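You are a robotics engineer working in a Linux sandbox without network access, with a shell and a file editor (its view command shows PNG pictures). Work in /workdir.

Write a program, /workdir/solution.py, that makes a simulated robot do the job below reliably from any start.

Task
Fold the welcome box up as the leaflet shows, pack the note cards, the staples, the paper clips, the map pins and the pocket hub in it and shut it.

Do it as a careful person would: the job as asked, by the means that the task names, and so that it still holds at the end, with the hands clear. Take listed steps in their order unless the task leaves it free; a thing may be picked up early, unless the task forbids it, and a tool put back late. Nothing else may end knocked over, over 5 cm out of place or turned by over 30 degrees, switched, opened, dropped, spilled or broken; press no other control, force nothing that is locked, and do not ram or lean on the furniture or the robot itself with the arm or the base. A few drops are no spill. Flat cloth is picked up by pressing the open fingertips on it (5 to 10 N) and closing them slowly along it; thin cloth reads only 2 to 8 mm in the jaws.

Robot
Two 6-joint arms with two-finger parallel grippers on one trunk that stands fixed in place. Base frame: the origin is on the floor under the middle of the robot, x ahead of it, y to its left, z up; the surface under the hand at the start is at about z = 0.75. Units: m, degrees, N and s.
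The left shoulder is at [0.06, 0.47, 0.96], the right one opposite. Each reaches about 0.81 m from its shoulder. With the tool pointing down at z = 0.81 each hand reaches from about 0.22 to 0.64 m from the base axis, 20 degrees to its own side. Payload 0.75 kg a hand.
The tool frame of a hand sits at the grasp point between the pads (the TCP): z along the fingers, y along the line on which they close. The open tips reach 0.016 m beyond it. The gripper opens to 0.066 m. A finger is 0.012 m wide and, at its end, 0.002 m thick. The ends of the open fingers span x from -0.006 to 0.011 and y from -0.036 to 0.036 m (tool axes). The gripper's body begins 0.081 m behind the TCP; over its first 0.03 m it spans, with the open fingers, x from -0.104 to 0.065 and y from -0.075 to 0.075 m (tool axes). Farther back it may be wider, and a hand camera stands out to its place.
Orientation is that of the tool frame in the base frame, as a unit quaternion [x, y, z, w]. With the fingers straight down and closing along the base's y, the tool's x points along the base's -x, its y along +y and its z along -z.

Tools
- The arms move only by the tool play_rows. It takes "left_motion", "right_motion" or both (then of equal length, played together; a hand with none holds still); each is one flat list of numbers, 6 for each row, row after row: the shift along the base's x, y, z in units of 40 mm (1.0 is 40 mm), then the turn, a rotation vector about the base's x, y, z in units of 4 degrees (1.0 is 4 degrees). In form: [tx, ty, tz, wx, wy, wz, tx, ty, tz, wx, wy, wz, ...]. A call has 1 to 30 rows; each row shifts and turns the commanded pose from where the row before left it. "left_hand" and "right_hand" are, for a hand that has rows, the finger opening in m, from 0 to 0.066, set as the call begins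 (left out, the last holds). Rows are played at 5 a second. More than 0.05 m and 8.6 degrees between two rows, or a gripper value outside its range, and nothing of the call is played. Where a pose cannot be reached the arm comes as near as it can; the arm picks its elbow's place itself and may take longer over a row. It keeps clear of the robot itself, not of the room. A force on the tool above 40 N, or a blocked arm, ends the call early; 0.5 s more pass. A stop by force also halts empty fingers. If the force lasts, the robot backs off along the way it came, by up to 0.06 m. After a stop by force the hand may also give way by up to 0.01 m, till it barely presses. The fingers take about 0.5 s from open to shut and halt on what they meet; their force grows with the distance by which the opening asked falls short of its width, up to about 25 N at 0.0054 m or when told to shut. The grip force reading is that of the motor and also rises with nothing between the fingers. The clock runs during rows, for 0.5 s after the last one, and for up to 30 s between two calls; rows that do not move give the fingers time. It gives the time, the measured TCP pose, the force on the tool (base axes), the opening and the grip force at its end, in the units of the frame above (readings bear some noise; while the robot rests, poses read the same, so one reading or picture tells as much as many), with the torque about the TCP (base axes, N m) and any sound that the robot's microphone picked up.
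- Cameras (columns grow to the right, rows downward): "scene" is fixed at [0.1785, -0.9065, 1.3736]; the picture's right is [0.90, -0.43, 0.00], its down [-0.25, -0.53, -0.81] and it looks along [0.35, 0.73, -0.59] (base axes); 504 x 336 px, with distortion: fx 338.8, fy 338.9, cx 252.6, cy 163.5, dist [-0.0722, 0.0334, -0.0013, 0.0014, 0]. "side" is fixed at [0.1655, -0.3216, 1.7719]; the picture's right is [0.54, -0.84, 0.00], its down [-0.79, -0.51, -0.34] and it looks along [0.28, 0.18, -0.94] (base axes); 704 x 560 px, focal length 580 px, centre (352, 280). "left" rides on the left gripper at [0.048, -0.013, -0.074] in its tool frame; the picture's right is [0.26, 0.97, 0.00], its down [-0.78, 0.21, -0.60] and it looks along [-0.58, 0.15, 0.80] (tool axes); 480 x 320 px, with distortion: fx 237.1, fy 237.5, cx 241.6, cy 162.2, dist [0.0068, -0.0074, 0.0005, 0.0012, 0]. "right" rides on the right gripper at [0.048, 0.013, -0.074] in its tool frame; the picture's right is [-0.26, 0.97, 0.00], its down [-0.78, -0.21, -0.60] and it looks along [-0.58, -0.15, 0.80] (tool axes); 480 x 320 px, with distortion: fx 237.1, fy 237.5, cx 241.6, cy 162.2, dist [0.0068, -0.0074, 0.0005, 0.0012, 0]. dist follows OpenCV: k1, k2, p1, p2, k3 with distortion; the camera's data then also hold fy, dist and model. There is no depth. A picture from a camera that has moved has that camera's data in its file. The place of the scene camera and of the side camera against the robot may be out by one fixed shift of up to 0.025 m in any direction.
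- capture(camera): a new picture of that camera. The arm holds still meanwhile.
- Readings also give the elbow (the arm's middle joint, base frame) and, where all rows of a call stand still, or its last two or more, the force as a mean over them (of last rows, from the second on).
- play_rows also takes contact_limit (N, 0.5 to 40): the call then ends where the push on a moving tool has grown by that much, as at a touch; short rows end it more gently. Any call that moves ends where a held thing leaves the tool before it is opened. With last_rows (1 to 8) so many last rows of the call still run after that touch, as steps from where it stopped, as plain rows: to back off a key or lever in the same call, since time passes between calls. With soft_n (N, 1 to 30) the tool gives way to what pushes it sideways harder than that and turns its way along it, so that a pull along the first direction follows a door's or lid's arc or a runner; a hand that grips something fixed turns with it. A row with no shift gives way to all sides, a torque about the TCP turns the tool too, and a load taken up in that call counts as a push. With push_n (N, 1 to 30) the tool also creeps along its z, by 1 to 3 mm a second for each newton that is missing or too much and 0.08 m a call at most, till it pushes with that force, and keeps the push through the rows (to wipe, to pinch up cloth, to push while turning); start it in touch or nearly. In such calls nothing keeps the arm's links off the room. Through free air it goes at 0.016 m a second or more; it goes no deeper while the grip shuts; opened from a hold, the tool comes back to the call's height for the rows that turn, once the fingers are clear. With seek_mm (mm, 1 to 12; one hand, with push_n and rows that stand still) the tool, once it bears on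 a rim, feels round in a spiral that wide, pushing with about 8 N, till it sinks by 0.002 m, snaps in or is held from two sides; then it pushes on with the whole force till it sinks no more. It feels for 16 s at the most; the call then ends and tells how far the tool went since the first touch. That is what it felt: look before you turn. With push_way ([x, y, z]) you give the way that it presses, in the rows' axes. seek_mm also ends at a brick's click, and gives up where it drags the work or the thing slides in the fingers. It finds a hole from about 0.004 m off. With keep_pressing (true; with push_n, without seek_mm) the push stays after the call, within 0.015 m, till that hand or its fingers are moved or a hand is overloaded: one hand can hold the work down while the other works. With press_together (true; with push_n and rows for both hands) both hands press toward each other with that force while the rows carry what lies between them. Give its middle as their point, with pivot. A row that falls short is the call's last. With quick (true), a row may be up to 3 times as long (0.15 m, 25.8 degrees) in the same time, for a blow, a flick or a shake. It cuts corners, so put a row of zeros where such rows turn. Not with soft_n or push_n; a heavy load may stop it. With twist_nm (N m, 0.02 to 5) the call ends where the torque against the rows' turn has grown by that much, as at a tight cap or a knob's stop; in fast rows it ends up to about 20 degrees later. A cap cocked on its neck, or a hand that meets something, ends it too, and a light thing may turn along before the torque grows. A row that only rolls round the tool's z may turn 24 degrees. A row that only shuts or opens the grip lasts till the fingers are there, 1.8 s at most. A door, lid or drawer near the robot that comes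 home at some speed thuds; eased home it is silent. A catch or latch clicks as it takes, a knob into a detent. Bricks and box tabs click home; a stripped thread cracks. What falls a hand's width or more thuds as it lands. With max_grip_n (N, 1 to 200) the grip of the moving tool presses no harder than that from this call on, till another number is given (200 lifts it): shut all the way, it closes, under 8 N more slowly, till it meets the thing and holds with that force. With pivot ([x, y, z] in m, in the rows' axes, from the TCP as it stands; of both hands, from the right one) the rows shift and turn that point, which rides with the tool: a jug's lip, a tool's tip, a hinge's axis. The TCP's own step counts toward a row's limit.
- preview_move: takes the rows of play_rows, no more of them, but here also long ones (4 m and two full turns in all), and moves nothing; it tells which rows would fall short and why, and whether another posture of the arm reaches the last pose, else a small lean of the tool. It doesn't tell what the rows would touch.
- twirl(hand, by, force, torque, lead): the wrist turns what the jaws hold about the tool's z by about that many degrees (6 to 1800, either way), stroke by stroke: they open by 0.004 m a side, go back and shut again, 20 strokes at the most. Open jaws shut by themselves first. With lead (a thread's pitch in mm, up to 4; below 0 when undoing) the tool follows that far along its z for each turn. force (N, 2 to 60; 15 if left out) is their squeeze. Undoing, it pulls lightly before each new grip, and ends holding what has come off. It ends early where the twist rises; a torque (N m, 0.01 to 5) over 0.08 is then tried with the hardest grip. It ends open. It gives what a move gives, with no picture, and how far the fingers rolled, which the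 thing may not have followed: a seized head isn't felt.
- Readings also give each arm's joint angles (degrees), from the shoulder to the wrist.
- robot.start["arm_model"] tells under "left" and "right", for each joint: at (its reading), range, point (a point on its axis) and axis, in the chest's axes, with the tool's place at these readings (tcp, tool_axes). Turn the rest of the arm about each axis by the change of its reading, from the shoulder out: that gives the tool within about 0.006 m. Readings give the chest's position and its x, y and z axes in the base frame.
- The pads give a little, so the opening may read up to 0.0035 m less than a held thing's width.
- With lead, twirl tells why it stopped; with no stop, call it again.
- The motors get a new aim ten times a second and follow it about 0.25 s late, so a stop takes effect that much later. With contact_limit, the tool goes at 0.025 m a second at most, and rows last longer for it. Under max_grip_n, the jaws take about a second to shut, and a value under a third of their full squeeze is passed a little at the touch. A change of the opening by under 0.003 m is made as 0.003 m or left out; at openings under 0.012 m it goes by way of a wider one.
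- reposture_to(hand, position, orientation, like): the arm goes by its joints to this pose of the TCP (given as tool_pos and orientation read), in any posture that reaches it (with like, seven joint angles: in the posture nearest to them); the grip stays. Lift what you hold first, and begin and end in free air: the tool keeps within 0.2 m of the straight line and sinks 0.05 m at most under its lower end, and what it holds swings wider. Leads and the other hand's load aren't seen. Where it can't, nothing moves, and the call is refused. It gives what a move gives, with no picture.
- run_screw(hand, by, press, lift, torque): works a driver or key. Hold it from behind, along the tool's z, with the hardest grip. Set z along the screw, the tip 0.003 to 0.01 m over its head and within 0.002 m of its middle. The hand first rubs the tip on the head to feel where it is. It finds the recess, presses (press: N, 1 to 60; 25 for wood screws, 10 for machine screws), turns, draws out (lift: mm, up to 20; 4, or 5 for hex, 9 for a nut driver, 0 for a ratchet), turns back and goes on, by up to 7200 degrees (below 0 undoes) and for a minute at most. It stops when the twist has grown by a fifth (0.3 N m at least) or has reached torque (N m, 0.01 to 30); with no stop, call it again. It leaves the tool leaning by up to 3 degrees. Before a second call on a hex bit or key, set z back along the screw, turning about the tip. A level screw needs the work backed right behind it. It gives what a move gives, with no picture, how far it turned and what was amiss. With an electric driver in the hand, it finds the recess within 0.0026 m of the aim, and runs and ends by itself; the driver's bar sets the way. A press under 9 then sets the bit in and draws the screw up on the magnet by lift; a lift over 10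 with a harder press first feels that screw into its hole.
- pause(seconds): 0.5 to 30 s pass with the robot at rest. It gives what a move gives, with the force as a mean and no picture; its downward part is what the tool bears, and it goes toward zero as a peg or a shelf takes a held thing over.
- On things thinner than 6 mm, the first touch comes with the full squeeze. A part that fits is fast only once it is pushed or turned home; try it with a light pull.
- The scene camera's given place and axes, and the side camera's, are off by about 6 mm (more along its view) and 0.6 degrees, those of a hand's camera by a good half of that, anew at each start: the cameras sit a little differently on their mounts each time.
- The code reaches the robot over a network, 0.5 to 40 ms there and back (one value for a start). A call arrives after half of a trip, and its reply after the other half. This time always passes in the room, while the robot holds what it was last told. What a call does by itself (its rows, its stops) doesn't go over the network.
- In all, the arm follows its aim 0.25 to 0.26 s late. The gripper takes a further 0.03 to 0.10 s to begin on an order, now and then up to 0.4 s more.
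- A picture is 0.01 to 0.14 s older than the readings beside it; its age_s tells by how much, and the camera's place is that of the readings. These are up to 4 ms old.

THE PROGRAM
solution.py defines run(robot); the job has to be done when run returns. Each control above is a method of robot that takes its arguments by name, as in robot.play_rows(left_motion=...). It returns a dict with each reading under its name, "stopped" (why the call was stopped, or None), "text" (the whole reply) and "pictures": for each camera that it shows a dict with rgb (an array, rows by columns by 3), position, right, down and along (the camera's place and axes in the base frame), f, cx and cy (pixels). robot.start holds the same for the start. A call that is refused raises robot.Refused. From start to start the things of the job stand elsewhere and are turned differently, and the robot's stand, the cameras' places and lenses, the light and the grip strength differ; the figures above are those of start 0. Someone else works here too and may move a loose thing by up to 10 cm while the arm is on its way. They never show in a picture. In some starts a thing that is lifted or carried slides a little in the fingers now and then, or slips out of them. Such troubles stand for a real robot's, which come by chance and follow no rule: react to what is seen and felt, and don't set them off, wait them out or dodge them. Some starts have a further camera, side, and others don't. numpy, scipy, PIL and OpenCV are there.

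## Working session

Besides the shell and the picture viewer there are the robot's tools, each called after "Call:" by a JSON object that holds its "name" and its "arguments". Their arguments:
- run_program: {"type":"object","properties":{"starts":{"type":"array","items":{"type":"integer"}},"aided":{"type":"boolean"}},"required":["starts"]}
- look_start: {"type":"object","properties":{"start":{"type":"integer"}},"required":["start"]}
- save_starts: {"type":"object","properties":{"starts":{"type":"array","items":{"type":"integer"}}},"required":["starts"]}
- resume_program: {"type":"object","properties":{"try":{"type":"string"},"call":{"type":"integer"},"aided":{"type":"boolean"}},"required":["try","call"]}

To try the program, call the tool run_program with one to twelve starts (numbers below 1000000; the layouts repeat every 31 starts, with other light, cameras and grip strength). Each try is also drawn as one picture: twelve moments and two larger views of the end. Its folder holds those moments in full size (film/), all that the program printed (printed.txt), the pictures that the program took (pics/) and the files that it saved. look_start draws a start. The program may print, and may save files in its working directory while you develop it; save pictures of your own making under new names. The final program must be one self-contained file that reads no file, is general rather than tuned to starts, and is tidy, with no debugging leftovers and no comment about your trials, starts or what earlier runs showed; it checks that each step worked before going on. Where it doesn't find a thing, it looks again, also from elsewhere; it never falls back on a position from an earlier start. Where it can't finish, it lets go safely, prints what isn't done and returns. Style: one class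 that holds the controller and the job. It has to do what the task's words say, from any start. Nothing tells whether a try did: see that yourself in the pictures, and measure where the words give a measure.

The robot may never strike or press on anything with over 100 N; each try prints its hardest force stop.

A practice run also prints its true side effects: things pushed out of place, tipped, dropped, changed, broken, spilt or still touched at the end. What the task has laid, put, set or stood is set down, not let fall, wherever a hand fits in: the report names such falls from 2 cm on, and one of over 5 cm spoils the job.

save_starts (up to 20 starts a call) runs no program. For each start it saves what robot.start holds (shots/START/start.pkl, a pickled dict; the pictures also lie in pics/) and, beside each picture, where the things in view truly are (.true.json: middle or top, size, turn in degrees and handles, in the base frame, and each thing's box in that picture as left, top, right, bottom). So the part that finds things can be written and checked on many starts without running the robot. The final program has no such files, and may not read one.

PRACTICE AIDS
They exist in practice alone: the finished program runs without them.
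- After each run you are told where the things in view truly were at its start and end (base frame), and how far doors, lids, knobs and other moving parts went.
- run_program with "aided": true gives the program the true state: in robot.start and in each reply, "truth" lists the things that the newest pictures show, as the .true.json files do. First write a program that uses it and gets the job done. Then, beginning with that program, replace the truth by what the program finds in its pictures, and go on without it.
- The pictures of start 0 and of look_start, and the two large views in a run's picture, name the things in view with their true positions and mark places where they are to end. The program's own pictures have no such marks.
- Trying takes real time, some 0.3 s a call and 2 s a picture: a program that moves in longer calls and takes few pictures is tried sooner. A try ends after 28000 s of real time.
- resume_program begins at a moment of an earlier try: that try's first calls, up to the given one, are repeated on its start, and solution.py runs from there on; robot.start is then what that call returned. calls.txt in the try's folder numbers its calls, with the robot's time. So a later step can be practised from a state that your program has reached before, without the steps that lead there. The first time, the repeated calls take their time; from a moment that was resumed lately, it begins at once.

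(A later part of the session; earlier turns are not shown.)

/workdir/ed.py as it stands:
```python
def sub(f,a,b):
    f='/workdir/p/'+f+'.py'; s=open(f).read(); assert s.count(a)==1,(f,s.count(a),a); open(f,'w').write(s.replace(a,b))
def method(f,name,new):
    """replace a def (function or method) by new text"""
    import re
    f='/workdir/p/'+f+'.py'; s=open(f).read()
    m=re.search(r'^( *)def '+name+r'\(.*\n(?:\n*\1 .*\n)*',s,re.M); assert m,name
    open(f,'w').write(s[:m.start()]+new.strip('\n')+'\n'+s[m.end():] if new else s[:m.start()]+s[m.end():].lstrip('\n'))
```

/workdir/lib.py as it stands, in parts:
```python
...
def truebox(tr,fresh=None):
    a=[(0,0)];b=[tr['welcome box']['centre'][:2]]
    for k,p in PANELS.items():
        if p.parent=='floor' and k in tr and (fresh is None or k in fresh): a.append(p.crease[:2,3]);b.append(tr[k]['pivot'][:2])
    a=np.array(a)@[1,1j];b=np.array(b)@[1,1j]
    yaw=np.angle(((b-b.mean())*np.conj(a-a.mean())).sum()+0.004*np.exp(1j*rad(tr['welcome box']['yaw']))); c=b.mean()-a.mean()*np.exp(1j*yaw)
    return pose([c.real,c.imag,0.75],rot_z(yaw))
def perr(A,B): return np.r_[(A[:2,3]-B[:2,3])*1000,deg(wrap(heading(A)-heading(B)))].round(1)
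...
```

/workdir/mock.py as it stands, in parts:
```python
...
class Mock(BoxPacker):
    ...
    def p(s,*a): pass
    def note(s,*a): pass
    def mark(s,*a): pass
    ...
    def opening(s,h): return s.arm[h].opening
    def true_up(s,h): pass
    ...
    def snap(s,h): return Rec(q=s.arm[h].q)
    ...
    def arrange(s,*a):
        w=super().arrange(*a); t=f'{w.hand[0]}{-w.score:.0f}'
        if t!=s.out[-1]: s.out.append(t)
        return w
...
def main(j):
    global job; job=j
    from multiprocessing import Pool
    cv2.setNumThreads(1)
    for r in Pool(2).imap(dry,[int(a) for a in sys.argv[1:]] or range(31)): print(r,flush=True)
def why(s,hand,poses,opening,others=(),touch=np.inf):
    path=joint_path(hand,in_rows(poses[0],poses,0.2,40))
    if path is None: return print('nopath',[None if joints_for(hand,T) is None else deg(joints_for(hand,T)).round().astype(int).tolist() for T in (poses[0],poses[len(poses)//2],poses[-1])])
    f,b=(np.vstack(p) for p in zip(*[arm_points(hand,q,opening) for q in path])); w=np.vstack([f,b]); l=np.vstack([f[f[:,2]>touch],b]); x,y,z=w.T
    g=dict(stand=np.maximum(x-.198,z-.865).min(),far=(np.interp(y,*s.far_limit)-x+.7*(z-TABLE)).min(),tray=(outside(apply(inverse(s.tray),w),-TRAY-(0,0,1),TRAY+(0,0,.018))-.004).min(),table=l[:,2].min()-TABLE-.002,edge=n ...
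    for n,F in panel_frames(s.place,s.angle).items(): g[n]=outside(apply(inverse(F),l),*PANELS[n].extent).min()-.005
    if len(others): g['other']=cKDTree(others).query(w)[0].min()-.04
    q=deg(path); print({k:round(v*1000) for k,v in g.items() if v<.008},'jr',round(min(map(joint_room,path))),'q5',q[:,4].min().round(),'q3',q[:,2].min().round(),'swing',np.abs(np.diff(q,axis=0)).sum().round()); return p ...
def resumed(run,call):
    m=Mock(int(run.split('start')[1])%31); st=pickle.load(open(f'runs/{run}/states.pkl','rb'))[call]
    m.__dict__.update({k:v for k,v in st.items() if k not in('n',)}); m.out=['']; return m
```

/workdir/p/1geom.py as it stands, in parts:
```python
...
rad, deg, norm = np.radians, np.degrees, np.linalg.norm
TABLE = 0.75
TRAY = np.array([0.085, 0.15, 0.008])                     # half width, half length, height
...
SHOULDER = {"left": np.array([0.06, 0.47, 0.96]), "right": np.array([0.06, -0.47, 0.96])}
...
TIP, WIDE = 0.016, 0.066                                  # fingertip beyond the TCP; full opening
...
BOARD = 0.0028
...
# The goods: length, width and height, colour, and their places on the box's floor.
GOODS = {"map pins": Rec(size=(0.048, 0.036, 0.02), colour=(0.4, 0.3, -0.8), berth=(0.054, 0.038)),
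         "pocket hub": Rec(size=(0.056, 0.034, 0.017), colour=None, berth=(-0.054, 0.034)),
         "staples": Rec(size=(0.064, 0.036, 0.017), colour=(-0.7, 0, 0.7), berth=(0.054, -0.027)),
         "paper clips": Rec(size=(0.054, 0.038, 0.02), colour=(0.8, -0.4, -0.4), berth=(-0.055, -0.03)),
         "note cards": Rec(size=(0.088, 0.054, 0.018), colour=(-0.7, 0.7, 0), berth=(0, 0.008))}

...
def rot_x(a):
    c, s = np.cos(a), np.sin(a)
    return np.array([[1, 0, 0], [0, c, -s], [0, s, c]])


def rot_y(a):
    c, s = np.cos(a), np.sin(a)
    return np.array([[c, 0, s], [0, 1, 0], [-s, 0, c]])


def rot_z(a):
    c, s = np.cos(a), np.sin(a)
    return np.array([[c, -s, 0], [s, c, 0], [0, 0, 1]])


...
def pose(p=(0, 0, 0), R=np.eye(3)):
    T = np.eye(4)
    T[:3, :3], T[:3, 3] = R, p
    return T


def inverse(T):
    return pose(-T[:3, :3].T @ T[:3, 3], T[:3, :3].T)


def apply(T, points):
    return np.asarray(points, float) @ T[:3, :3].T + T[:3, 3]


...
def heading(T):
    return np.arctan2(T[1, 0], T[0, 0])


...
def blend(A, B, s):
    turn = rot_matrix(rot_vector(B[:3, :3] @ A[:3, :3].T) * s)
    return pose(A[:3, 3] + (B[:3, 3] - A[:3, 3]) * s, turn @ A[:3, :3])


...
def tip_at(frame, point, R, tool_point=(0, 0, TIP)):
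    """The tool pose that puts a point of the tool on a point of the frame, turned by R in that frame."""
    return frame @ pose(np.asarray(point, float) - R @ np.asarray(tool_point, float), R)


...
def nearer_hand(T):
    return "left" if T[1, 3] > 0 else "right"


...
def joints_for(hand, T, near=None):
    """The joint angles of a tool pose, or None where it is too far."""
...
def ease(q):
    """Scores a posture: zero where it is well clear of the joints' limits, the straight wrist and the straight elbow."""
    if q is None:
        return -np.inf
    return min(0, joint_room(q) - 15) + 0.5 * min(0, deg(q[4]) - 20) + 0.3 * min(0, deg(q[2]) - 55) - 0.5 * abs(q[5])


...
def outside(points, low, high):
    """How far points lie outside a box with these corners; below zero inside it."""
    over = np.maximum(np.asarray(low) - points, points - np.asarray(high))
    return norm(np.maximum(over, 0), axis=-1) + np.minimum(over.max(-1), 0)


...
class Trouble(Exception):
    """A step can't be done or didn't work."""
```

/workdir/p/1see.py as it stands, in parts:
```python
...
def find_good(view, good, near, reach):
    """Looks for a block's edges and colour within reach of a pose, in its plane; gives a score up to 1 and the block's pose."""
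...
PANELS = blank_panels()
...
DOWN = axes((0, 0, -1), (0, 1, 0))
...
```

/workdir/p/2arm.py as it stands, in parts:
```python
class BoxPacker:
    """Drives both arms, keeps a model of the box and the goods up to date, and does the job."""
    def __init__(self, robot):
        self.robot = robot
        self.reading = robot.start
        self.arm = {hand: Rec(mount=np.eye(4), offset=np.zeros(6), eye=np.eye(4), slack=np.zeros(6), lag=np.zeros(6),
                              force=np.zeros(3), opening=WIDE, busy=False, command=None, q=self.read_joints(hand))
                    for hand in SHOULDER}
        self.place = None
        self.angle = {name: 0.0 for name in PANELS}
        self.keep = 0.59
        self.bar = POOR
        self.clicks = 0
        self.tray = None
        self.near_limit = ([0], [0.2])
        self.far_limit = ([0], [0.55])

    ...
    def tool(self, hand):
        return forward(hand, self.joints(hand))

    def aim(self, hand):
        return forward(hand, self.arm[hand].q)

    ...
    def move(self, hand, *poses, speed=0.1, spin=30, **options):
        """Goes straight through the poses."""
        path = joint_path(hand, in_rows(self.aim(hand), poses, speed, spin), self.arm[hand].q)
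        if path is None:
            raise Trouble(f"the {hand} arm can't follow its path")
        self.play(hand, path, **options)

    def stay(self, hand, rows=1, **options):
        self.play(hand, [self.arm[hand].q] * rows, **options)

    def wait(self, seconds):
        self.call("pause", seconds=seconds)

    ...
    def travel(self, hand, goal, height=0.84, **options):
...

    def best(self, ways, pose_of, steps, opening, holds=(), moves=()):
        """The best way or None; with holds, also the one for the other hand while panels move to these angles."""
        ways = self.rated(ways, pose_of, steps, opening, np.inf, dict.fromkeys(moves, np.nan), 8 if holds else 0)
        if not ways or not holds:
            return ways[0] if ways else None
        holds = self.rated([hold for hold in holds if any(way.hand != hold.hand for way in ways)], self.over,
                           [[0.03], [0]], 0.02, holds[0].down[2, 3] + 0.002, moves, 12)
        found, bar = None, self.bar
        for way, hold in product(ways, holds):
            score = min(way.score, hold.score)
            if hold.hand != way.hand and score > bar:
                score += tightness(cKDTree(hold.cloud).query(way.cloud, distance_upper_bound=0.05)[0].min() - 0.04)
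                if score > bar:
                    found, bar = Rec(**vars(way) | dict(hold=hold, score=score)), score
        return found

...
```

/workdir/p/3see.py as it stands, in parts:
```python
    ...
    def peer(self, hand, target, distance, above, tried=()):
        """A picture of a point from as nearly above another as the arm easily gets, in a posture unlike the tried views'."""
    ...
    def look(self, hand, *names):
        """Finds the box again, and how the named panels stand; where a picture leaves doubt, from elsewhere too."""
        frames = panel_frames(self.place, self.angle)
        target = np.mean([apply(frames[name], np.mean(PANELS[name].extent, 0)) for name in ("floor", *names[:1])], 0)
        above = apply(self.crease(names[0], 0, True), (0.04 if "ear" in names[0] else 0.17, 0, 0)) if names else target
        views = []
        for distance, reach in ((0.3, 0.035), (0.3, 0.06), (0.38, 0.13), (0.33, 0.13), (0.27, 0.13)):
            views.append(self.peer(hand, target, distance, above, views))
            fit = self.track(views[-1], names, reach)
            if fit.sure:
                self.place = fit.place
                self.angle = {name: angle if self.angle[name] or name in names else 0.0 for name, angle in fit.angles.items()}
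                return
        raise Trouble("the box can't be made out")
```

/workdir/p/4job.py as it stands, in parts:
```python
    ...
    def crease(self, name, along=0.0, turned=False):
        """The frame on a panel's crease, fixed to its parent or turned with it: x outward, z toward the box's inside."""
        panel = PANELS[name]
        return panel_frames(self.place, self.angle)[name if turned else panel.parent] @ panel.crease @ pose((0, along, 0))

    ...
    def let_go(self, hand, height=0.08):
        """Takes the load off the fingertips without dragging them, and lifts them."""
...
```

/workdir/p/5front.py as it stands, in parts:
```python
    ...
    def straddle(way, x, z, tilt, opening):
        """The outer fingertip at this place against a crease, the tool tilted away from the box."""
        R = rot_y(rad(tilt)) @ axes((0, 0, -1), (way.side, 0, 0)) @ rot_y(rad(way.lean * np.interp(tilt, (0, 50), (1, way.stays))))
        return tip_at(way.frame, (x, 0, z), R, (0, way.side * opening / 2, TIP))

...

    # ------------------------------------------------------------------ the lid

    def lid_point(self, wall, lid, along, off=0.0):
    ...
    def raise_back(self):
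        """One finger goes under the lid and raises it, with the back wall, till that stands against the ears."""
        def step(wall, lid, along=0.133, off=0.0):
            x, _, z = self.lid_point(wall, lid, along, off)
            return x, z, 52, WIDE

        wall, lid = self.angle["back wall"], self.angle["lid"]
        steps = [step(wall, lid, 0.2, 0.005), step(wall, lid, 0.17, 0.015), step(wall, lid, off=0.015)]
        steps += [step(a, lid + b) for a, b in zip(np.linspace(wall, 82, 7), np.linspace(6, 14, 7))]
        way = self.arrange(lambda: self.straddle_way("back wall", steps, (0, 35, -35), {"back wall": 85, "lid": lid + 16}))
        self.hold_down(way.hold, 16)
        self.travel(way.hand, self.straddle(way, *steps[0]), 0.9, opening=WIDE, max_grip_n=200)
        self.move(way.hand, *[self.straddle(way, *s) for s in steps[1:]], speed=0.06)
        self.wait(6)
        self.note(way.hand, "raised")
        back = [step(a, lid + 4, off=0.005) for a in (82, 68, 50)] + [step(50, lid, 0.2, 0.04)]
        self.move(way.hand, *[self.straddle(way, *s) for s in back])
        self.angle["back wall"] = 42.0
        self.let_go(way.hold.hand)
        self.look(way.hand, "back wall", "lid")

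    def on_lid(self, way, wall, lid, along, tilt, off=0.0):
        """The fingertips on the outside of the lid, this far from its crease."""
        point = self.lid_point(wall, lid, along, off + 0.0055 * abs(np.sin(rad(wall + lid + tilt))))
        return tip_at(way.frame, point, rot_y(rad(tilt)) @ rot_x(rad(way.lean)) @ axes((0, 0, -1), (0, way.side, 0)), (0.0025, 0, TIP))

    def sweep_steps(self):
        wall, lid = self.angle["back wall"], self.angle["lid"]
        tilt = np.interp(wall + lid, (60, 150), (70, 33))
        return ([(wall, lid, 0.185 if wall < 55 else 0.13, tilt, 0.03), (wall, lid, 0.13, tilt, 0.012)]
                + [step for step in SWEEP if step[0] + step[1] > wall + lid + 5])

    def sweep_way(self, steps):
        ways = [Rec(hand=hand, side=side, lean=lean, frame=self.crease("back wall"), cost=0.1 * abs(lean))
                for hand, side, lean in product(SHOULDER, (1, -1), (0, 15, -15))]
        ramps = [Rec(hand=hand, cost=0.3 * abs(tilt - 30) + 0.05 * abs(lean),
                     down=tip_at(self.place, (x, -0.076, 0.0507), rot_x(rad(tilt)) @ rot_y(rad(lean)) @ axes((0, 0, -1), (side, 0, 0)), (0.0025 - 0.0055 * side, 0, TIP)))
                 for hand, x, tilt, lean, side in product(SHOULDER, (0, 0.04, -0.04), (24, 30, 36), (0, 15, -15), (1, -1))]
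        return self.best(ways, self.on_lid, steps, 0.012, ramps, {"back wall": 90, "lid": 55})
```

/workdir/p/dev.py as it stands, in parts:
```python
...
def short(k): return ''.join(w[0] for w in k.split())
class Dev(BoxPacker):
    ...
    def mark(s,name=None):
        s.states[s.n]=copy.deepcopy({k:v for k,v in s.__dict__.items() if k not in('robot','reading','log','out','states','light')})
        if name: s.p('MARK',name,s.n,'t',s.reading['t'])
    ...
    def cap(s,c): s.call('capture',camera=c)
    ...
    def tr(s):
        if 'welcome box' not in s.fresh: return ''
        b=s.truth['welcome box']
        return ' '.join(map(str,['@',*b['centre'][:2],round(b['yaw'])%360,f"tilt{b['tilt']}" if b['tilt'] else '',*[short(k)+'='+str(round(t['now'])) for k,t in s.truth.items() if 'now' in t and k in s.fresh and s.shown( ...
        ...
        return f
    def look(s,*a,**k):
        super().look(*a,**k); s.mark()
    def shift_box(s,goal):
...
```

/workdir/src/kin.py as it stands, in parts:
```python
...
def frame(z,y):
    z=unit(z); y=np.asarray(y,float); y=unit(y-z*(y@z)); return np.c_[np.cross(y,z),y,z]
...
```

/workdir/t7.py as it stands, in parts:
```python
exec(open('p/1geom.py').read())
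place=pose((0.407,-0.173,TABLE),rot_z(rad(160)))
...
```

View /workdir/v/a.png

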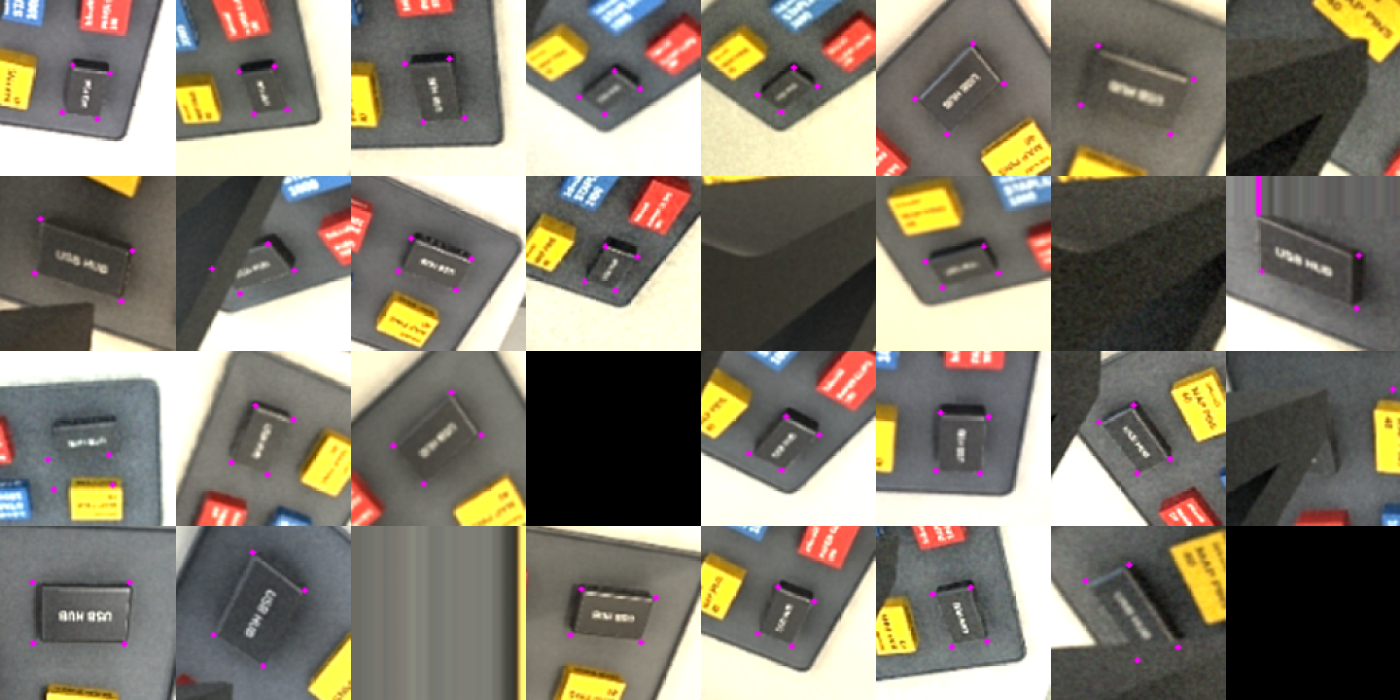

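```bash
cd /workdir && python3 - <<'E'
from ed import *
s=open('p/5front.py').read(); i=s.index('\n    # ------------------------------------------------------------------ the lid')
open('p/5front.py','w').write(s[:i]); open('p/6lid.py','w').write(s[i:])
s=open('p/1geom.py').read()
l='''         "pocket hub": Rec(size=(0.056, 0.034, 0.017), colour=None, berth=(-0.054, 0.034)),\n'''
s=s.replace(l,'').replace('berth=(0, 0.008))}','berth=(0, 0.008)),\n'+l[:-2]+'}'); open('p/1geom.py','w').write(s)
sub('3see',"for name, angle in fit.angles.items()}\n                return\n","for name, angle in fit.angles.items()}\n                return views[-1]\n")
sub('2arm',"        self.tray = None\n","        self.tray = None\n        self.goods = {}\n")
sub('2arm',"def best(self, ways, pose_of, steps, opening, holds=(), moves=()):","def best(self, ways, pose_of, steps, opening, holds=(), moves=(), touch=np.inf):")
sub('2arm',"opening, np.inf, dict.fromkeys","opening, touch, dict.fromkeys")
sub('6lid',"np.linspace(wall, 82, 7)","np.linspace(wall, 89, 7)")
sub('6lid','"back wall": 85,','"back wall": 90,')
sub('6lid',"for a in (82, 68, 50)]","for a in (85, 68, 50)]")
sub('dev',"    def look(s,*a,**k):\n        super().look(*a,**k); s.mark()","""    def spot(s,view,name,near,reach):
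        f=super().spot(view,name,near,reach); s.log[-1].setdefault('spots',[]).append((name,near,reach,view.pose))
        if name==s.now: s.p(s.n,'spot',short(name),f'{s.score:.2f}',name in s.fresh and f is not None and s.perr(f,s.item(name)),s.inbox(name))
        return f
    def item(s,k): return s.gauge@pose(s.truth[k]['centre'],rot_z(rad(s.truth[k]['yaw'])))
    def inbox(s,k):
        T=inverse(s.truebox())@s.item(k)
        return f"in {(T[:3,3]*1000).round()} {deg(heading(T))%180:.0f} t{s.truth[k]['tilt']}" if k in s.fresh and norm(T[:2,3])<.13 else ''
    def pack(s,name):
        s.now=name; s.mark(); super().pack(name)
    def look(s,*a,**k):
        v=super().look(*a,**k); s.mark(); return v""")
E
cat > p/7pack.py <<'E'

    # ------------------------------------------------------------------ the goods

    def in_box(self, T):
        return outside(apply(inverse(self.place), T[:3, 3]), (-0.1, -0.075, -1), (0.1, 0.08, 1)) < 0

    def resting(self, T):
        """The level pose under this one, on the box's floor, the tray or the table."""
        on_tray = outside(apply(inverse(self.tray), T[:3, 3])[:2], -TRAY[:2], TRAY[:2]) < 0
        return pose((*T[:2, 3], TABLE + (BOARD if self.in_box(T) else 0.004 * on_tray)), rot_z(heading(T)))

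    def spot(self, view, name, near, reach):
        """Where one of the goods shows in a picture, or None."""
        found = find_good(view, GOODS[name], self.resting(near), reach)
        self.score = found.score
        if found.score > (0.42 if self.in_box(found.pose) else 0.55):
            self.goods[name] = self.resting(found.pose)
            return self.goods[name]

    def seek(self, name):
        """Looks for one of the goods where it was, on the tray, in the box and between them."""
        ends = [self.tray @ pose((0, y, 0)) for y in (0.08, -0.08)]
        for distance, reach in ((0.28, 0.13), (0.38, 0.22)):
            for near in (self.goods.get(name, self.tray), *ends, self.place, blend(self.tray, self.place, 0.5)):
                with suppress(Trouble):
                    view = self.peer(nearer_hand(self.tray), near[:3, 3], distance, near[:3, 3])
                    if [self.spot(view, other, near, reach) for other in (name, *GOODS.keys() - self.goods.keys())][0] is not None:
                        return
        raise Trouble(f"the {name} can't be found")

    def grips(self, name, turns, most):
        """The grips on one of the goods, in its own frame, that a hand reaches with ease."""
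        grips = []
        for hand, turn, tilt, lean in product(SHOULDER, turns, (0, 10, -10, 18, -18, 30, -30, 42, -42), (0, 10, -10)):
            grip = tip_at(pose(), (0, 0, 0.004 + 0.00008 * abs(tilt) + 0.0002 * abs(lean)),
                          rot_z(rad(turn)) @ rot_x(rad(lean)) @ rot_y(rad(tilt)) @ DOWN, (0.0025, 0, TIP))
            strain = -ease(joints_for(hand, self.goods[name] @ grip))
            if abs(tilt) <= most and strain < 15:
                grips.append(Rec(hand=hand, grip=grip, cost=0.6 * strain + 0.03 * abs(tilt) + 0.4 * abs(lean)))
        return grips

    def carry_way(self, name, grips, goals):
        """To take one of the goods by one of these grips to one of these goals, given with their costs."""
        least = min((grip.cost for grip in grips), default=0)
        ways = [Rec(hand=grip.hand, grip=grip.grip, goal=goal, cost=grip.cost - least + cost) for grip, (cost, goal) in product(grips, goals)]
        return self.best(ways, lambda way, s, z: pose((0, 0, z)) @ blend(self.goods[name], way.goal, s) @ way.grip,
                         [(0, 0.035), (0.25, 0.064), (0.6, 0.064), (1, 0.064), (1, 0.026), (1, -0.001)], 0.022, touch=TABLE + 0.03)

    def carry(self, name, way):
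        hand, width = way.hand, np.abs(way.grip[:2, 1]) @ GOODS[name].size[:2]
        was = self.goods[name]
        self.travel(hand, was @ way.grip @ pose((0, 0, -0.07)), opening=WIDE, max_grip_n=200)
        now = self.spot(self.snap(hand), name, was, 0.03)
        if now is None or norm(now[:3, 3] - was[:3, 3]) > 0.015 or norm(now - was) > 0.3:
            raise Trouble(f"the {name} moved")
        self.move(hand, pose((0, 0, 0.024)) @ now @ way.grip, opening=width + 0.018)
        self.true_up(hand)
        self.move(hand, now @ way.grip, speed=0.04)
        self.stay(hand, 3, opening=0, max_grip_n=9)
        self.stay(hand, 2)
        self.note(hand, "gripped")
        for path in (way.poses[:1], way.poses[1:-1], way.poses[-1:]):
            if abs(self.opening(hand) - width) > 0.006:
                raise Trouble(f"the {name} slipped")
            self.move(hand, *path, speed=0.1 if len(path) > 1 else 0.04)
            self.note(hand, "carried")
            if path[-1] is not way.poses[-1]:
                self.true_up(hand)
        self.stay(hand, 2, opening=width + 0.005)
        self.goods[name] = way.goal
        self.move(hand, *way.poses[-2:-4:-1], speed=0.06)

    def is_packed(self, name, view):
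        """Tells whether one of the goods lies in the box, clear of where the lid's wings and flap go."""
        T = self.spot(view, name, self.place, 0.09)
        corners = np.array(list(product((-0.5, 0.5), (-0.5, 0.5), [0]))) * GOODS[name].size
        return T is not None and outside(apply(inverse(self.place) @ T, corners), (-0.089, -0.067, -1), (0.089, 0.08, 1)).max() < 0

    def pack(self, name):
        """Puts one of the goods in its place; one that lies awkwardly far off is first set down nearer."""
        x, y = GOODS[name].berth
        self.seek(name)
        if not self.grips(name, (0, 180), 18 if y < 0 else 42):
            spots = [self.resting(self.tray @ pose((a, b, 0), rot_z(turn))) for a, b, turn in product((-0.03, 0.03), np.linspace(-0.1, 0.1, 7), rad(range(0, 360, 45)))]
            goals = [(100 * max(0, norm(T[:3, 3] - SHOULDER[nearer_hand(T)]) - 0.56), T) for T in spots
                     if all(norm(T[:3, 3] - there[:3, 3]) > 0.07 for other, there in self.goods.items() if other != name)]
            way = self.carry_way(name, self.grips(name, range(0, 360, 90 if GOODS[name].size[0] < 0.06 else 180), 42), goals)
            if not way:
                raise Trouble(f"the {name} can't be reached")
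            self.carry(name, way)
        grips = self.grips(name, (0, 180), 18 if y < 0 else 42)
        way = self.arrange(lambda: self.carry_way(name, grips, [(0, self.place @ pose((x, y, BOARD), rot_z(turn))) for turn in rad([90, -90])]))
        self.p("carry", way.hand, round(way.score), deg(way.grip[:2, 2]).round())
        self.carry(name, way)
        if not self.is_packed(name, self.look(way.hand)):
            raise Trouble(f"the {name} didn't come to lie in the box")
E
cat >> mock.py <<'E'
def _spot(s,view,name,near,reach):
    t=s.tr[name]; return s.goods.setdefault(name,s.resting(pose(t['centre'],rot_z(rad(t['yaw'])))))
def _carry(s,name,way):
    s.opening=lambda h:np.abs(way.grip[:2,1])@GOODS[name].size[:2]; s.out.append(name[-4:]+'%d/%d'%tuple(abs(deg(way.grip[:2,2])).round())); BoxPacker.carry(s,name,way); del s.opening
Mock.spot=_spot; Mock.carry=_carry
E
cat > m1.py <<'E'
from mock import *
def job(d):
    for k in PANELS:
        if k not in('floor','back wall','lid'): d.angle[k]=90.
    d.angle['back wall']=45.
    for k in GOODS: d.pack(k)
main(job)
E
time OMP_NUM_THREADS=1 timeout 570 python3 m1.py 0 1 3 5 8 11 12 13 14 17 19 20 23 25
```

```text
0:(35,-19,152) >(33,-10,184) l3 pins29/0 l2 ples10/0 >(32,-7,176) l6 lips10/10 l3 ards18/0 l10  hub29/0 T188 cpu2
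1:(38,-20,158) >(32,-8,190) l6 pins29/9 l2 ples10/10 l4 lips10/0 l2 ards18/0 l5  hub29/0 T164 cpu2
3:(40,-19,154) >(37,-10,162) l13 pins29/0 l2 ples18/0 >(34,-7,178) l6 lips10/10 l3 ards18/0 l15  hub29/0 T190 cpu6
5:(36,-21,160) >(36,-9,160) l5 pins29/0 l2 ples10/0 >(33,-6,176) l6 lips10/10 l5 ards10/10 l8  hub29/9 T188 cpu2
8:(52,-32,163) r2 pins0/0 r17 ples18/0 FAIL there is no place where the hands get at in pack/arrange/arrange T75 cpu29
11:(48,-32,31) >(38,-14,175) l29 pins38/0 >(36,-11,167) l2 ples18/0 >(33,-5,175) l5 lips10/0 l3 ards18/0 >(39,-8,239) l6  hub38/0 T246 cpu10
12:(45,-13,150) >(41,-7,158) l4 pins29/0 l2 ples18/0 >(38,-4,166) l6 lips10/10 l5 ards29/0 l8  hub29/9 T199 cpu2
13:(41,-25,183) >(38,-10,183) l5 pins38/0 l1 ples18/0 >(36,-7,191) l6 lips10/10 l5 ards29/0 l8  hub38/0 T195 cpu2
14:(39,-19,155) >(36,-10,163) l5 pins29/0 l2 ples18/0 >(33,-7,179) l5 lips10/10 l4 ards18/0 l5  hub29/9 T192 cpu2
17:(42,-27,352) >(42,-6,72) l3 pins10/0 >(42,-3,88) l3 ples18/0 >(40,-0,168) l7 lips10/10 l2 ards29/0 l10  hub29/9 T209 cpu8
19:(39,-21,187) >(36,-9,187) l5 pins29/0 l6 ples18/9 FAIL the paper clips can't be reached in pack T88 cpu2
20:(48,-19,179) >(39,-7,163) l4 pins29/0 l2 ples10/0 >(38,-7,203) l7 lips10/0 l4 ards29/0 l7  hub29/0 T189 cpu2
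23:(48,-18,155) >(42,-6,171) l6 pins29/0 l2 ples10/0 >(31,-3,179) l12 lips10/10 l15 ards29/9 l4  hub18/0 T196 cpu5
25:(40,-27,195) >(36,-9,163) l9 pins29/0 l2 ples10/0 >(31,-9,179) l9 lips18/0 >(31,-12,179) r17 ards38/0 >(36,-12,227) l11  hub29/0 T245 cpu10
real	0m47.161s
user	1m27.655s
sys	0m0.310s
```

```bash
cd /workdir && python3 - <<'E'
from ed import *
for a,b in (('0.054, 0.038)','0.054, 0.039)'),('-0.054, 0.034)','-0.054, 0.035)'),('-0.027)','-0.025)'),('-0.055, -0.03)','-0.055, -0.028)')): sub('1geom',a,b)
sub('7pack','''grip = tip_at(pose(), (0, 0, 0.004 + 0.00008 * abs(tilt) + 0.0002 * abs(lean)),
                          rot_z(rad(turn)) @ rot_x(''','''grip = tip_at(pose(R=rot_z(rad(turn))), (-0.00022 * tilt, 0, 0.004 + 0.00008 * abs(tilt) + 0.0002 * abs(lean)),
                          rot_x(''')
E
cat > t21.py <<'E'
from mock import *
for n,k in((19,'paper clips'),(8,'paper clips')):
    m=Mock(n); m.seek(k); print(n,m.tray[:3,3],deg(heading(m.tray)),{a:(b[:2,3]*100).round() for a,b in m.goods.items()})
    print([(g.hand,round(g.cost),deg(g.grip[:2,2]).round()) for g in m.grips(k,range(0,360,90),42)][:6],np.round(m.far_limit[1][::8],2))
    if n==19:
        g=m.grips(k,range(0,360,90),42)[0]; why(m,g.hand,[pose((0,0,z))@m.goods[k]@g.grip for z in(.035,.064)],.022)
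E
OMP_NUM_THREADS=1 python3 t21.py; OMP_NUM_THREADS=1 timeout 570 python3 m1.py 0 8 20 23
```

```text
19 [0.616 0.16  0.75 ] 122.0 {'paper clips': array([66., 13.]), 'note cards': array([71., 21.]), 'pocket hub': array([57.,  8.]), 'staples': array([62., 18.]), 'map pins': array([54., 14.])}
[('left', 13, array([  9., -29.])), ('left', 7, array([ -0., -38.])), ('left', 9, array([  7., -38.])), ('left', 13, array([  9., -29.])), ('left', 7, array([ -0., -38.])), ('left', 8, array([  7., -38.]))] [0.59 0.6  0.58 0.61 0.66 0.71 0.76 0.81 0.85 0.82]
{} jr 9 q5 45.0 q3 43.0 swing 8.0
8 [0.372 0.084 0.75 ] 172.0 {'paper clips': array([42., 10.]), 'note cards': array([39., 19.]), 'pocket hub': array([40.,  0.]), 'staples': array([35., 11.]), 'map pins': array([33.,  1.])}
[('left', 1, array([0., 0.])), ('left', 5, array([ 0., 10.])), ('left', 5, array([  0., -10.])), ('left', 1, array([-10.,   0.])), ('left', 5, array([-10.,  10.])), ('left', 5, array([-10., -10.]))] [0.65 0.68 0.7  0.73 0.72 0.67 0.62 0.59 0.59 0.6 ]
0:(35,-19,152) >(35,-10,176) l5 pins29/0 l3 ples18/0 >(32,-10,184) l6 lips18/0 l4 ards29/0 l14  hub38/0 T189 cpu2
8:(52,-32,163) r2 pins0/0 r20 ples18/9 FAIL there is no place where the hands get at in pack/arrange/arrange T76 cpu32
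20:(48,-19,179) >(41,-7,187) l6 pins38/0 l2 ples18/0 >(36,-7,187) l5 lips18/0 l4 ards29/0 l12  hub38/0 T194 cpu2
23:(48,-18,155) >(40,-6,163) l6 pins29/0 l2 ples10/0 >(39,-3,179) l13 lips18/0 l13 ards38/7 l11  hub29/9 T207 cpu4
```

```bash
cd /workdir && python3 - <<'E'
from ed import *
method('7pack','pack','''
    def bring_nearer(self, name):
        """Sets one of the goods down on a free spot of the tray where the hands get at it better."""
        goals = []
        for x, y, turn in product((-0.035, 0.035), np.linspace(-0.1, 0.1, 7), rad(range(0, 360, 30))):
            T = self.resting(self.tray @ pose((x, y, 0), rot_z(turn)))
            if all(norm(T[:3, 3] - there[:3, 3]) > 0.065 for other, there in self.goods.items() if other != name):
                goals.append((40 * norm(T[:2, 3] - (0.3, 0)) + 12 * abs((T[:3, 3] - SHOULDER[nearer_hand(T)]) @ T[:3, 1]), T))
        way = self.carry_way(name, self.grips(name, range(0, 360, 90 if GOODS[name].size[0] < 0.06 else 180), 42), goals)
        if not way:
            raise Trouble(f"the {name} can't be reached")
        self.carry(name, way)

    def packing_way(self, name):
        x, y = GOODS[name].berth
        grips = self.grips(name, (0, 180), 18 if y < 0 else 42)
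        if not grips:
            raise Trouble(f"the {name} can't be gripped")
        return self.arrange(lambda: self.carry_way(name, grips, [(0, self.place @ pose((x, y, BOARD), rot_z(turn))) for turn in rad([90, -90])]))

    def pack(self, name):
        """Puts one of the goods in its place in the box."""
        self.seek(name)
        try:
            way = self.packing_way(name)
        except Trouble:
            self.bring_nearer(name)
            way = self.packing_way(name)
        self.p("carry", way.hand, round(way.score), deg(way.grip[:2, 2]).round())
        self.carry(name, way)
        if not self.is_packed(name, self.look(way.hand)):
            raise Trouble(f"the {name} didn't come to lie in the box")
''')
E
OMP_NUM_THREADS=1 timeout 570 python3 m1.py 8 19
cat > p/x.py <<'E'
STATE=('079_start20',764)
def job(d):
    d.raise_back(); d.mark('back'); d.verbose=True
    o=d.note; d.note=lambda h,t: (d.cap(h),o(h,t+' '+str((apply(inverse(d.tool(h)),d.item(d.now)[:3,3])*1000).round())))
    for k in GOODS: d.pack(k)
    d.mark('packed')
E
./mk
```

```text
8:(52,-32,163) r2 pins0/0 r20 ples18/9 FAIL the paper clips can't be reached in pack/bring_nearer T76 cpu61
19:(39,-21,187) >(36,-9,179) l6 pins29/0 l4 ples18/9 FAIL the paper clips can't be reached in pack/bring_nearer T87 cpu2
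```

Call:
{"name": "resume_program", "arguments": {"try": "079_start20", "call": 764, "aided": true}}

```text
start 20: the program crashed; ended at 1957 s after 141 calls; force stops 0; side effects: none; picture: runs/083_start20/film.png
truly, at the start (base frame, m): welcome box middle [0.481, -0.191, 0.751], turned 179.0 degrees; note cards middle [0.42, 0.151, 0.763], turned 70.0 degrees; welcome box inside top [0.481, -0.193, 0.753], turned 179.0 degrees; staples middle [0.489, 0.092, 0.762], turned 155.0 degrees; paper clips middle [0.512, 0.153, 0.764], turned 160.0 degrees; map pins middle [0.577, 0.051, 0.764], turned 153.0 degrees; pocket hub middle [0.601, 0.114, 0.762], turned 159.0 degrees; goods tray middle [0.51, 0.113, 0.754], turned 67.0 degrees; welcome box right front ear middle [0.359, -0.081, 0.751], turned to -0.0 degrees (shut 90.0, open 0.0); welcome box right side middle [0.356, -0.188, 0.751], turned to 0.0 degrees (shut 90.0, open 0.0); welcome box inner wall middle [0.485, -0.031, 0.751], turned to -0.0 degrees (shut 90.0, open 0.0); welcome box wall top middle [0.485, -0.058, 0.751], turned to -0.0 degrees (shut 90.0, open 0.0); welcome box right back ear middle [0.354, -0.293, 0.751], turned to 0.0 degrees (shut 90.0, open 0.0); welcome box front wall middle [0.484, -0.085, 0.751], turned to -0.0 degrees (shut 90.0, open 0.0); welcome box back wall middle [0.479, -0.297, 0.751], turned to -0.0 degrees (shut 90.0, open 0.0); welcome box right lid wing middle [0.361, -0.398, 0.751], turned to 0.0 degrees (shut 90.0, open 0.0)
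truly, at the end (base frame, m): welcome box middle [0.385, -0.06, 0.751], turned 170.0 degrees; note cards middle [0.382, -0.064, 0.762], turned 80.0 degrees; welcome box inside top [0.385, -0.061, 0.753], turned 170.0 degrees; staples middle [0.332, -0.026, 0.761], turned 79.0 degrees; paper clips middle [0.448, -0.045, 0.763], turned 83.0 degrees; map pins middle [0.324, -0.087, 0.763], turned 80.0 degrees; pocket hub middle [0.434, -0.1, 0.761], turned 85.0 degrees; welcome box lid flap middle [0.344, -0.285, 0.889], turned to 92.4 degrees (shut 90.0, open 0.0); welcome box wall top middle [0.399, 0.018, 0.799], turned to 92.3 degrees (shut 90.0, open 0.0); welcome box right side middle [0.285, -0.041, 0.776], turned to 90.6 degrees (shut 90.0, open 0.0); welcome box inner wall middle [0.398, 0.014, 0.776], turned to 86.8 degrees (shut 90.0, open 0.0); welcome box front wall middle [0.4, 0.021, 0.776], turned to 89.4 degrees (shut 90.0, open 0.0); welcome box right back ear middle [0.298, -0.123, 0.775], turned to 90.7 degrees (shut 90.0, open 0.0); welcome box lid middle [0.353, -0.237, 0.827], turned to -0.5 degrees (shut 90.0, open 0.0); welcome box left lid wing middle [0.447, -0.246, 0.844], turned to 97.2 degrees (shut 90.0, open 0.0); welcome box back wall middle [0.367, -0.159, 0.766], turned to 37.8 degrees (shut 90.0, open 0.0)
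truly, parts that move: welcome box right front ear turns from 90 (shut) to 0 (open) degrees: -0 at the start, -0 to 89.6 on the way, 89.6 at the end; welcome box right side turns from 90 (shut) to 0 (open) degrees: 0 at the start, 0 to 90.9 on the way, 90.6 at the end; welcome box inner wall turns from 90 (shut) to 0 (open) degrees: -0 at the start, -0 to 86.8 on the way, 86.8 at the end; welcome box wall top turns from 90 (shut) to 0 (open) degrees: -0 at the start, -0 to 92.4 on the way, 92.3 at the end; welcome box right back ear turns from 90 (shut) to 0 (open) degrees: 0 at the start, 0 to 90.7 on the way, 90.7 at the end; welcome box front wall turns from 90 (shut) to 0 (open) degrees: -0 at the start, -0 to 89.4 on the way, 89.4 at the end; welcome box back wall turns from 90 (shut) to 0 (open) degrees: -0 at the start, -0 to 87.5 on the way, 37.8 at the end; welcome box right lid wing turns from 90 (shut) to 0 (open) degrees: 0 at the start, 0 to 96.3 on the way, 79.9 at the end
Traceback (most recent call last):
  File "solution.py", line 1569, in run
    pickle.dump(d.log,open('log.pkl','wb')); pickle.dump(d.states,open('states.pkl','wb')); open('out.txt','w').write('\n'.join(d.out)+'\n')
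                                             ~~~~~~~~~~~^^^^^^^^^^^^^^^^^^^^^^^^^^^^^^^^^^
AttributeError: Can't get local object 'job.<locals>.<lambda>'
```

```bash
cd /workdir && ./o
```

```text
== 083_start20Traceback (most recent call last):
  File "/workdir/./o", line 5, in <module>
    print('==',r[14:]); t=open(r+'/out.txt').read()
                          ~~~~^^^^^^^^^^^^^^
FileNotFoundError: [Errno 2] No such file or directory: '/workdir/runs/083_start20/out.txt'
```

```bash
cd /workdir && python3 - <<'E'
from ed import *
sub('dev',"if k not in('robot','reading','log','out','states','light')}","if k not in('robot','reading','log','out','states','light') and not callable(v)}")
E
cat > t22.py <<'E'
from lib import *
L=pickle.load(open('runs/083_start20/log.pkl','rb')); o=None
for e in L:
    t=e['truth']; a=[round(t[k]['now']) for k in('right lid wing','back wall','lid')]
    if a!=o: print(e['tag'],e['cam'],a,[k in e['fresh'] for k in('right lid wing','back wall')]); o=a
E
python3 t22.py
cat > t21.py <<'E'
from mock import *
m=resumed('079_start20',764)
o=m.hold_down
def hd(h,n):
    a=dict(m.angle); m.angle.update({'back wall':87.5,'lid':14}); print(m.place[:2,3],h.hand,apply(inverse(m.place),h.down[:3,3]),m.place[:3,:3].T@h.down[:3,2]); why(m,h.hand,h.poses,0.02,touch=TABLE+.02); m.angle=a; o(h,n)
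m.hold_down=hd; m.raise_back(); print(m.out)
m=Mock(8); k='paper clips'; m.seek(k); del m.goods['map pins']; g=m.grips(k,(0,),0)[0]
T=m.resting(m.tray@pose((.035,.1,0),rot_z(rad(90))))
why(m,g.hand,[pose((0,0,z))@blend(m.goods[k],T,s)@g.grip for s,z in((0,.035),(1,.064),(1,0))],.022,touch=TABLE+.03)
E
OMP_NUM_THREADS=1 python3 t21.py
```

```text
780 right [80, 40, 0] [True, False]
807 left [80, 39, 0] [True, True]
830 left [80, 38, 0] [True, True]
[ 0.4268 -0.089 ] left [ 0.0129 -0.0248  0.0187] [-0.8089 -0.0117 -0.5878]
{'front wall': 5, 'wall top': 4, 'inner wall': -1, 'right side': 3, 'right front ear': 1, 'right lid wing': -2} jr 14 q5 31.0 q3 74.0 swing 15.0
['', 'r21']
nopath [[-46, 42, 75, 0, 63, -132], [-61, 47, 58, 0, 74, 37], [-61, 53, 61, 0, 66, 37]]
```

```bash
cd /workdir && python3 - <<'E'
from ed import *
sub('6lid',"np.linspace(wall, 89, 7)","np.linspace(wall, 82, 7)")
sub('6lid','"lid": lid + 16}','"lid": lid + 18}')
sub('6lid',"for a in (85, 68, 50)]","for a in (80, 68, 55)]")
sub('6lid',"[step(50, lid, 0.2, 0.04)]","[step(50, lid, 0.2, 0.03)]")
s=open('p/6lid.py').read(); i=s.index('        ramps = ')
open('p/6lid.py','w').write(s[:i]+'''        guides = [Rec(hand=hand, cost=0.1 * abs(lean), down=self.straddle(Rec(frame=self.crease("front wall"), side=side, lean=lean, stays=1), 0.002, 0.0415, 45, 0.021))
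                  for hand, lean, side in product(SHOULDER, (0, 15, -15, 28, -28), (1, -1))]
        return self.best(ways, self.on_lid, steps, 0.012, guides, {"back wall": 90, "lid": 55})
''')
s=open('p/1geom.py').read(); i=s.index('SWEEP = '); j=s.index('\n\n',i)
open('p/1geom.py','w').write(s[:i]+'''SWEEP = [(60, 4, 0.095, 65), (80, 6, 0.06, 60), (90, 10, 0.045, 55), (90, 25, 0.042, 52), (90, 40, 0.042, 47),
         (90, 52, 0.05, 42), (90, 62, 0.07, 38), (90, 68, 0.085, 36), (90, 74, 0.09, 35), (90, 81, 0.09, 33)]'''+s[j:])
sub('7pack',"(1, 0.026), (1, -0.001)], 0.022","(1, 0.026), (1, 0 if self.in_box(goals[0][1]) else 0.026)], 0.022")
sub('7pack',"""for path in (way.poses[:1], way.poses[1:-1], way.poses[-1:]):
            if abs""","""for path in (way.poses[:1], way.poses[1:5], [pose((0, 0, -0.001)) @ way.goal @ way.grip]):
            if abs""")
sub('7pack',"if path[-1] is not way.poses[-1]:","if len(path) > 1:")
sub('7pack',"*way.poses[-2:-4:-1]","way.poses[3]")
E
OMP_NUM_THREADS=1 timeout 570 python3 m1.py 8 19
cat > p/x.py <<'E'
STATE=('079_start20',764)
def close(d):
    steps=d.sweep_steps()
    way=d.arrange(lambda: d.sweep_way(steps)); h=way.hand; o=way.hold.hand; d.p(h,way.lean,way.side,way.score,way.hold.cost); d.mark('arr')
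    back=pose(d.place[:3,:3]@(0,-0.025,0.005))@way.hold.down
    d.travel(o,back,opening=0.021,max_grip_n=200); d.move(o,way.hold.down,speed=0.03); d.verbose='other'; d.note(o,'cage')
    d.travel(h,way.poses[0],0.95,opening=0.012,max_grip_n=200)
    for T,s in zip(way.poses[1:],steps[1:]):
        d.move(h,T,speed=0.05,force=way.frame[:3,:3]@rot_y(-rad(s[0]+s[1]))@(0,0,min(0.3,0.02*s[1])/s[2]))
        d.note(h,str(np.round(s[:2]))+str((d.place[:3,:3].T@(d.tool(o)-d.aim(o))[:3,3]*1000).round()))
    d.cap('scene')
    d.move(o,pose(d.place[:3,:3]@(0,-0.04,0.01))@d.aim(o),speed=0.03); d.note(h,'free')
    for s,f in (((90,86,.11,30),3),((90,90,.12,28),5),((90,90,.12,28),10),((90,90,.12,28),22)):
        d.move(h,d.on_lid(way,*s),speed=0.03,force=(0,0,-f)); d.note(h,str(s))
    d.wait(3); d.let_go(h,0.03); d.note(h,'off')
def job(d):
    d.raise_back(); d.mark('back')
    for k in GOODS: d.pack(k)
    d.mark('packed'); close(d)
E
./mk
```

```text
8:(52,-32,163) r2 pins0/0 r20 ples18/9 lips0/0 r2 lips0/0 >(31,-17,179) l18 ards38/7 r2  hub10/0 T206 cpu45
19:(39,-21,187) >(36,-9,179) l6 pins29/0 l4 ples18/9 lips7/38 >(33,-9,187) l4 lips18/0 l13 ards38/7  hub0/29 >(33,-6,203) l2  hub29/0 T254 cpu3
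```

Call:
{"name": "resume_program", "arguments": {"try": "079_start20", "call": 764, "aided": true}}

```text
start 20: the program ran to its end; ended at 1958 s after 118 calls; force stops 0; side effects: none; picture: runs/084_start20/film.png
truly, at the start (base frame, m): welcome box middle [0.481, -0.191, 0.751], turned 179.0 degrees; note cards middle [0.42, 0.151, 0.763], turned 70.0 degrees; welcome box inside top [0.481, -0.193, 0.753], turned 179.0 degrees; staples middle [0.489, 0.092, 0.762], turned 155.0 degrees; paper clips middle [0.512, 0.153, 0.764], turned 160.0 degrees; map pins middle [0.577, 0.051, 0.764], turned 153.0 degrees; pocket hub middle [0.601, 0.114, 0.762], turned 159.0 degrees; goods tray middle [0.51, 0.113, 0.754], turned 67.0 degrees; welcome box right front ear middle [0.359, -0.081, 0.751], turned to -0.0 degrees (shut 90.0, open 0.0); welcome box right side middle [0.356, -0.188, 0.751], turned to 0.0 degrees (shut 90.0, open 0.0); welcome box inner wall middle [0.485, -0.031, 0.751], turned to -0.0 degrees (shut 90.0, open 0.0); welcome box wall top middle [0.485, -0.058, 0.751], turned to -0.0 degrees (shut 90.0, open 0.0); welcome box right back ear middle [0.354, -0.293, 0.751], turned to 0.0 degrees (shut 90.0, open 0.0); welcome box front wall middle [0.484, -0.085, 0.751], turned to -0.0 degrees (shut 90.0, open 0.0); welcome box back wall middle [0.479, -0.297, 0.751], turned to -0.0 degrees (shut 90.0, open 0.0); welcome box right lid wing middle [0.361, -0.398, 0.751], turned to 0.0 degrees (shut 90.0, open 0.0)
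truly, at the end (base frame, m): welcome box middle [0.381, -0.118, 0.751], turned 171.0 degrees; note cards middle [0.377, -0.128, 0.762], turned 81.0 degrees; welcome box inside top [0.38, -0.12, 0.753], turned 171.0 degrees; staples middle [0.329, -0.087, 0.761], turned 80.0 degrees; paper clips middle [0.437, -0.103, 0.763], turned 84.0 degrees; map pins middle [0.32, -0.144, 0.763], turned 82.0 degrees; pocket hub middle [0.602, 0.117, 0.762], turned 160.0 degrees; welcome box wall top middle [0.393, -0.04, 0.799], turned to 92.4 degrees (shut 90.0, open 0.0); welcome box front wall middle [0.393, -0.037, 0.776], turned to 89.4 degrees (shut 90.0, open 0.0); welcome box inner wall middle [0.392, -0.044, 0.776], turned to 86.8 degrees (shut 90.0, open 0.0); welcome box right side middle [0.281, -0.102, 0.776], turned to 91.0 degrees (shut 90.0, open 0.0); goods tray middle [0.512, 0.115, 0.754], turned 68.0 degrees; welcome box left side middle [0.481, -0.134, 0.776], turned to 90.0 degrees (shut 90.0, open 0.0); welcome box right back ear middle [0.295, -0.183, 0.775], turned to 90.7 degrees (shut 90.0, open 0.0); welcome box left back ear middle [0.442, -0.206, 0.775], turned to 90.8 degrees (shut 90.0, open 0.0); welcome box back wall middle [0.365, -0.218, 0.766], turned to 35.8 degrees (shut 90.0, open 0.0)
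truly, parts that move: welcome box right front ear turns from 90 (shut) to 0 (open) degrees: -0 at the start, -0 to 89.6 on the way, 89.6 at the end; welcome box right side turns from 90 (shut) to 0 (open) degrees: 0 at the start, 0 to 91.6 on the way, 91 at the end; welcome box inner wall turns from 90 (shut) to 0 (open) degrees: -0 at the start, -0 to 86.8 on the way, 86.8 at the end; welcome box wall top turns from 90 (shut) to 0 (open) degrees: -0 at the start, -0 to 92.4 on the way, 92.4 at the end; welcome box right back ear turns from 90 (shut) to 0 (open) degrees: 0 at the start, 0 to 90.7 on the way, 90.7 at the end; welcome box front wall turns from 90 (shut) to 0 (open) degrees: -0 at the start, -0 to 89.4 on the way, 89.4 at the end; welcome box back wall turns from 90 (shut) to 0 (open) degrees: -0 at the start, -0 to 83.4 on the way, 35.8 at the end; welcome box right lid wing turns from 90 (shut) to 0 (open) degrees: 0 at the start, 0 to 96.3 on the way, 96.3 at the end
```

```bash
cd /workdir && ./o
```

```text
== 084_start20
779 look r UNSURE 44 0.67 err -1.7 0.9 0.2 iw+3 @.435 -.085 154 rs=92
781 r iw+4 @.435 -.085 154 
MARK back 781 t 1747.2
783 spot mp 0.84 1.4 1.8 -0.0 
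783 spot mp 0.84 1.4 1.8 -0.0 
shift to [ 0.398 -0.057] 155
793 r fw-3 iw+3 @.408 -.055 155 bw=37
carry left -7 [-29. 0.]
797 spot mp 0.83 0.6 -0.1 -0.0 
808 l fw-3 @.405 -.054 156 
808 spot mp 0.73 0.3 1.9 0.6 in [56. 35. 13.] 90 t0
810 spot s 0.76 -0.6 3.7 -0.0 
carry left -2 [10. 0.]
812 spot s 0.80 -0.8 0.5 -0.0 
823 l fw-3 @.405 -.053 156 
823 spot s 0.64 4.6 -0.0 -0.1 in [ 56. -23. 11.] 90 t0
825 spot pc 0.75 -0.9 3.4 1.0 
shift to [ 0.367 -0.057] 172
835 r @.377 -.057 171 
carry left -9 [18. 9.]
838 spot pc 0.72 -0.7 -2.0 -1.0 
849 l fw-3 @.377 -.056 171 
849 spot pc 0.71 0.5 2.2 -0.6 in [-52. -25. 13.] 90 t0
851 spot nc 0.56 -1.4 2.4 -0.0 
carry left -3 [-29. 0.]
855 spot nc 0.78 0.5 1.9 -0.0 
866 look l 29 0.65 err 0.0 2.5 0.0 @.378 -.057 171 
866 spot nc 0.63 1.0 10.1 0.2 in [ 2. 11. 12.] 90 t0
868 spot ph 0.55 -178.0 -101.5 14.0 
shift to [ 0.371 -0.119] 171
879 r @.381 -.118 171 
carry right -5 [29. 0.]
882 spot ph 0.30 False 
EXC Trouble('the pocket hub moved') job:1586 pack:1550 pack:1474 carry:1422
real 217 cpu 19 sim 1958.2 calls 882
```

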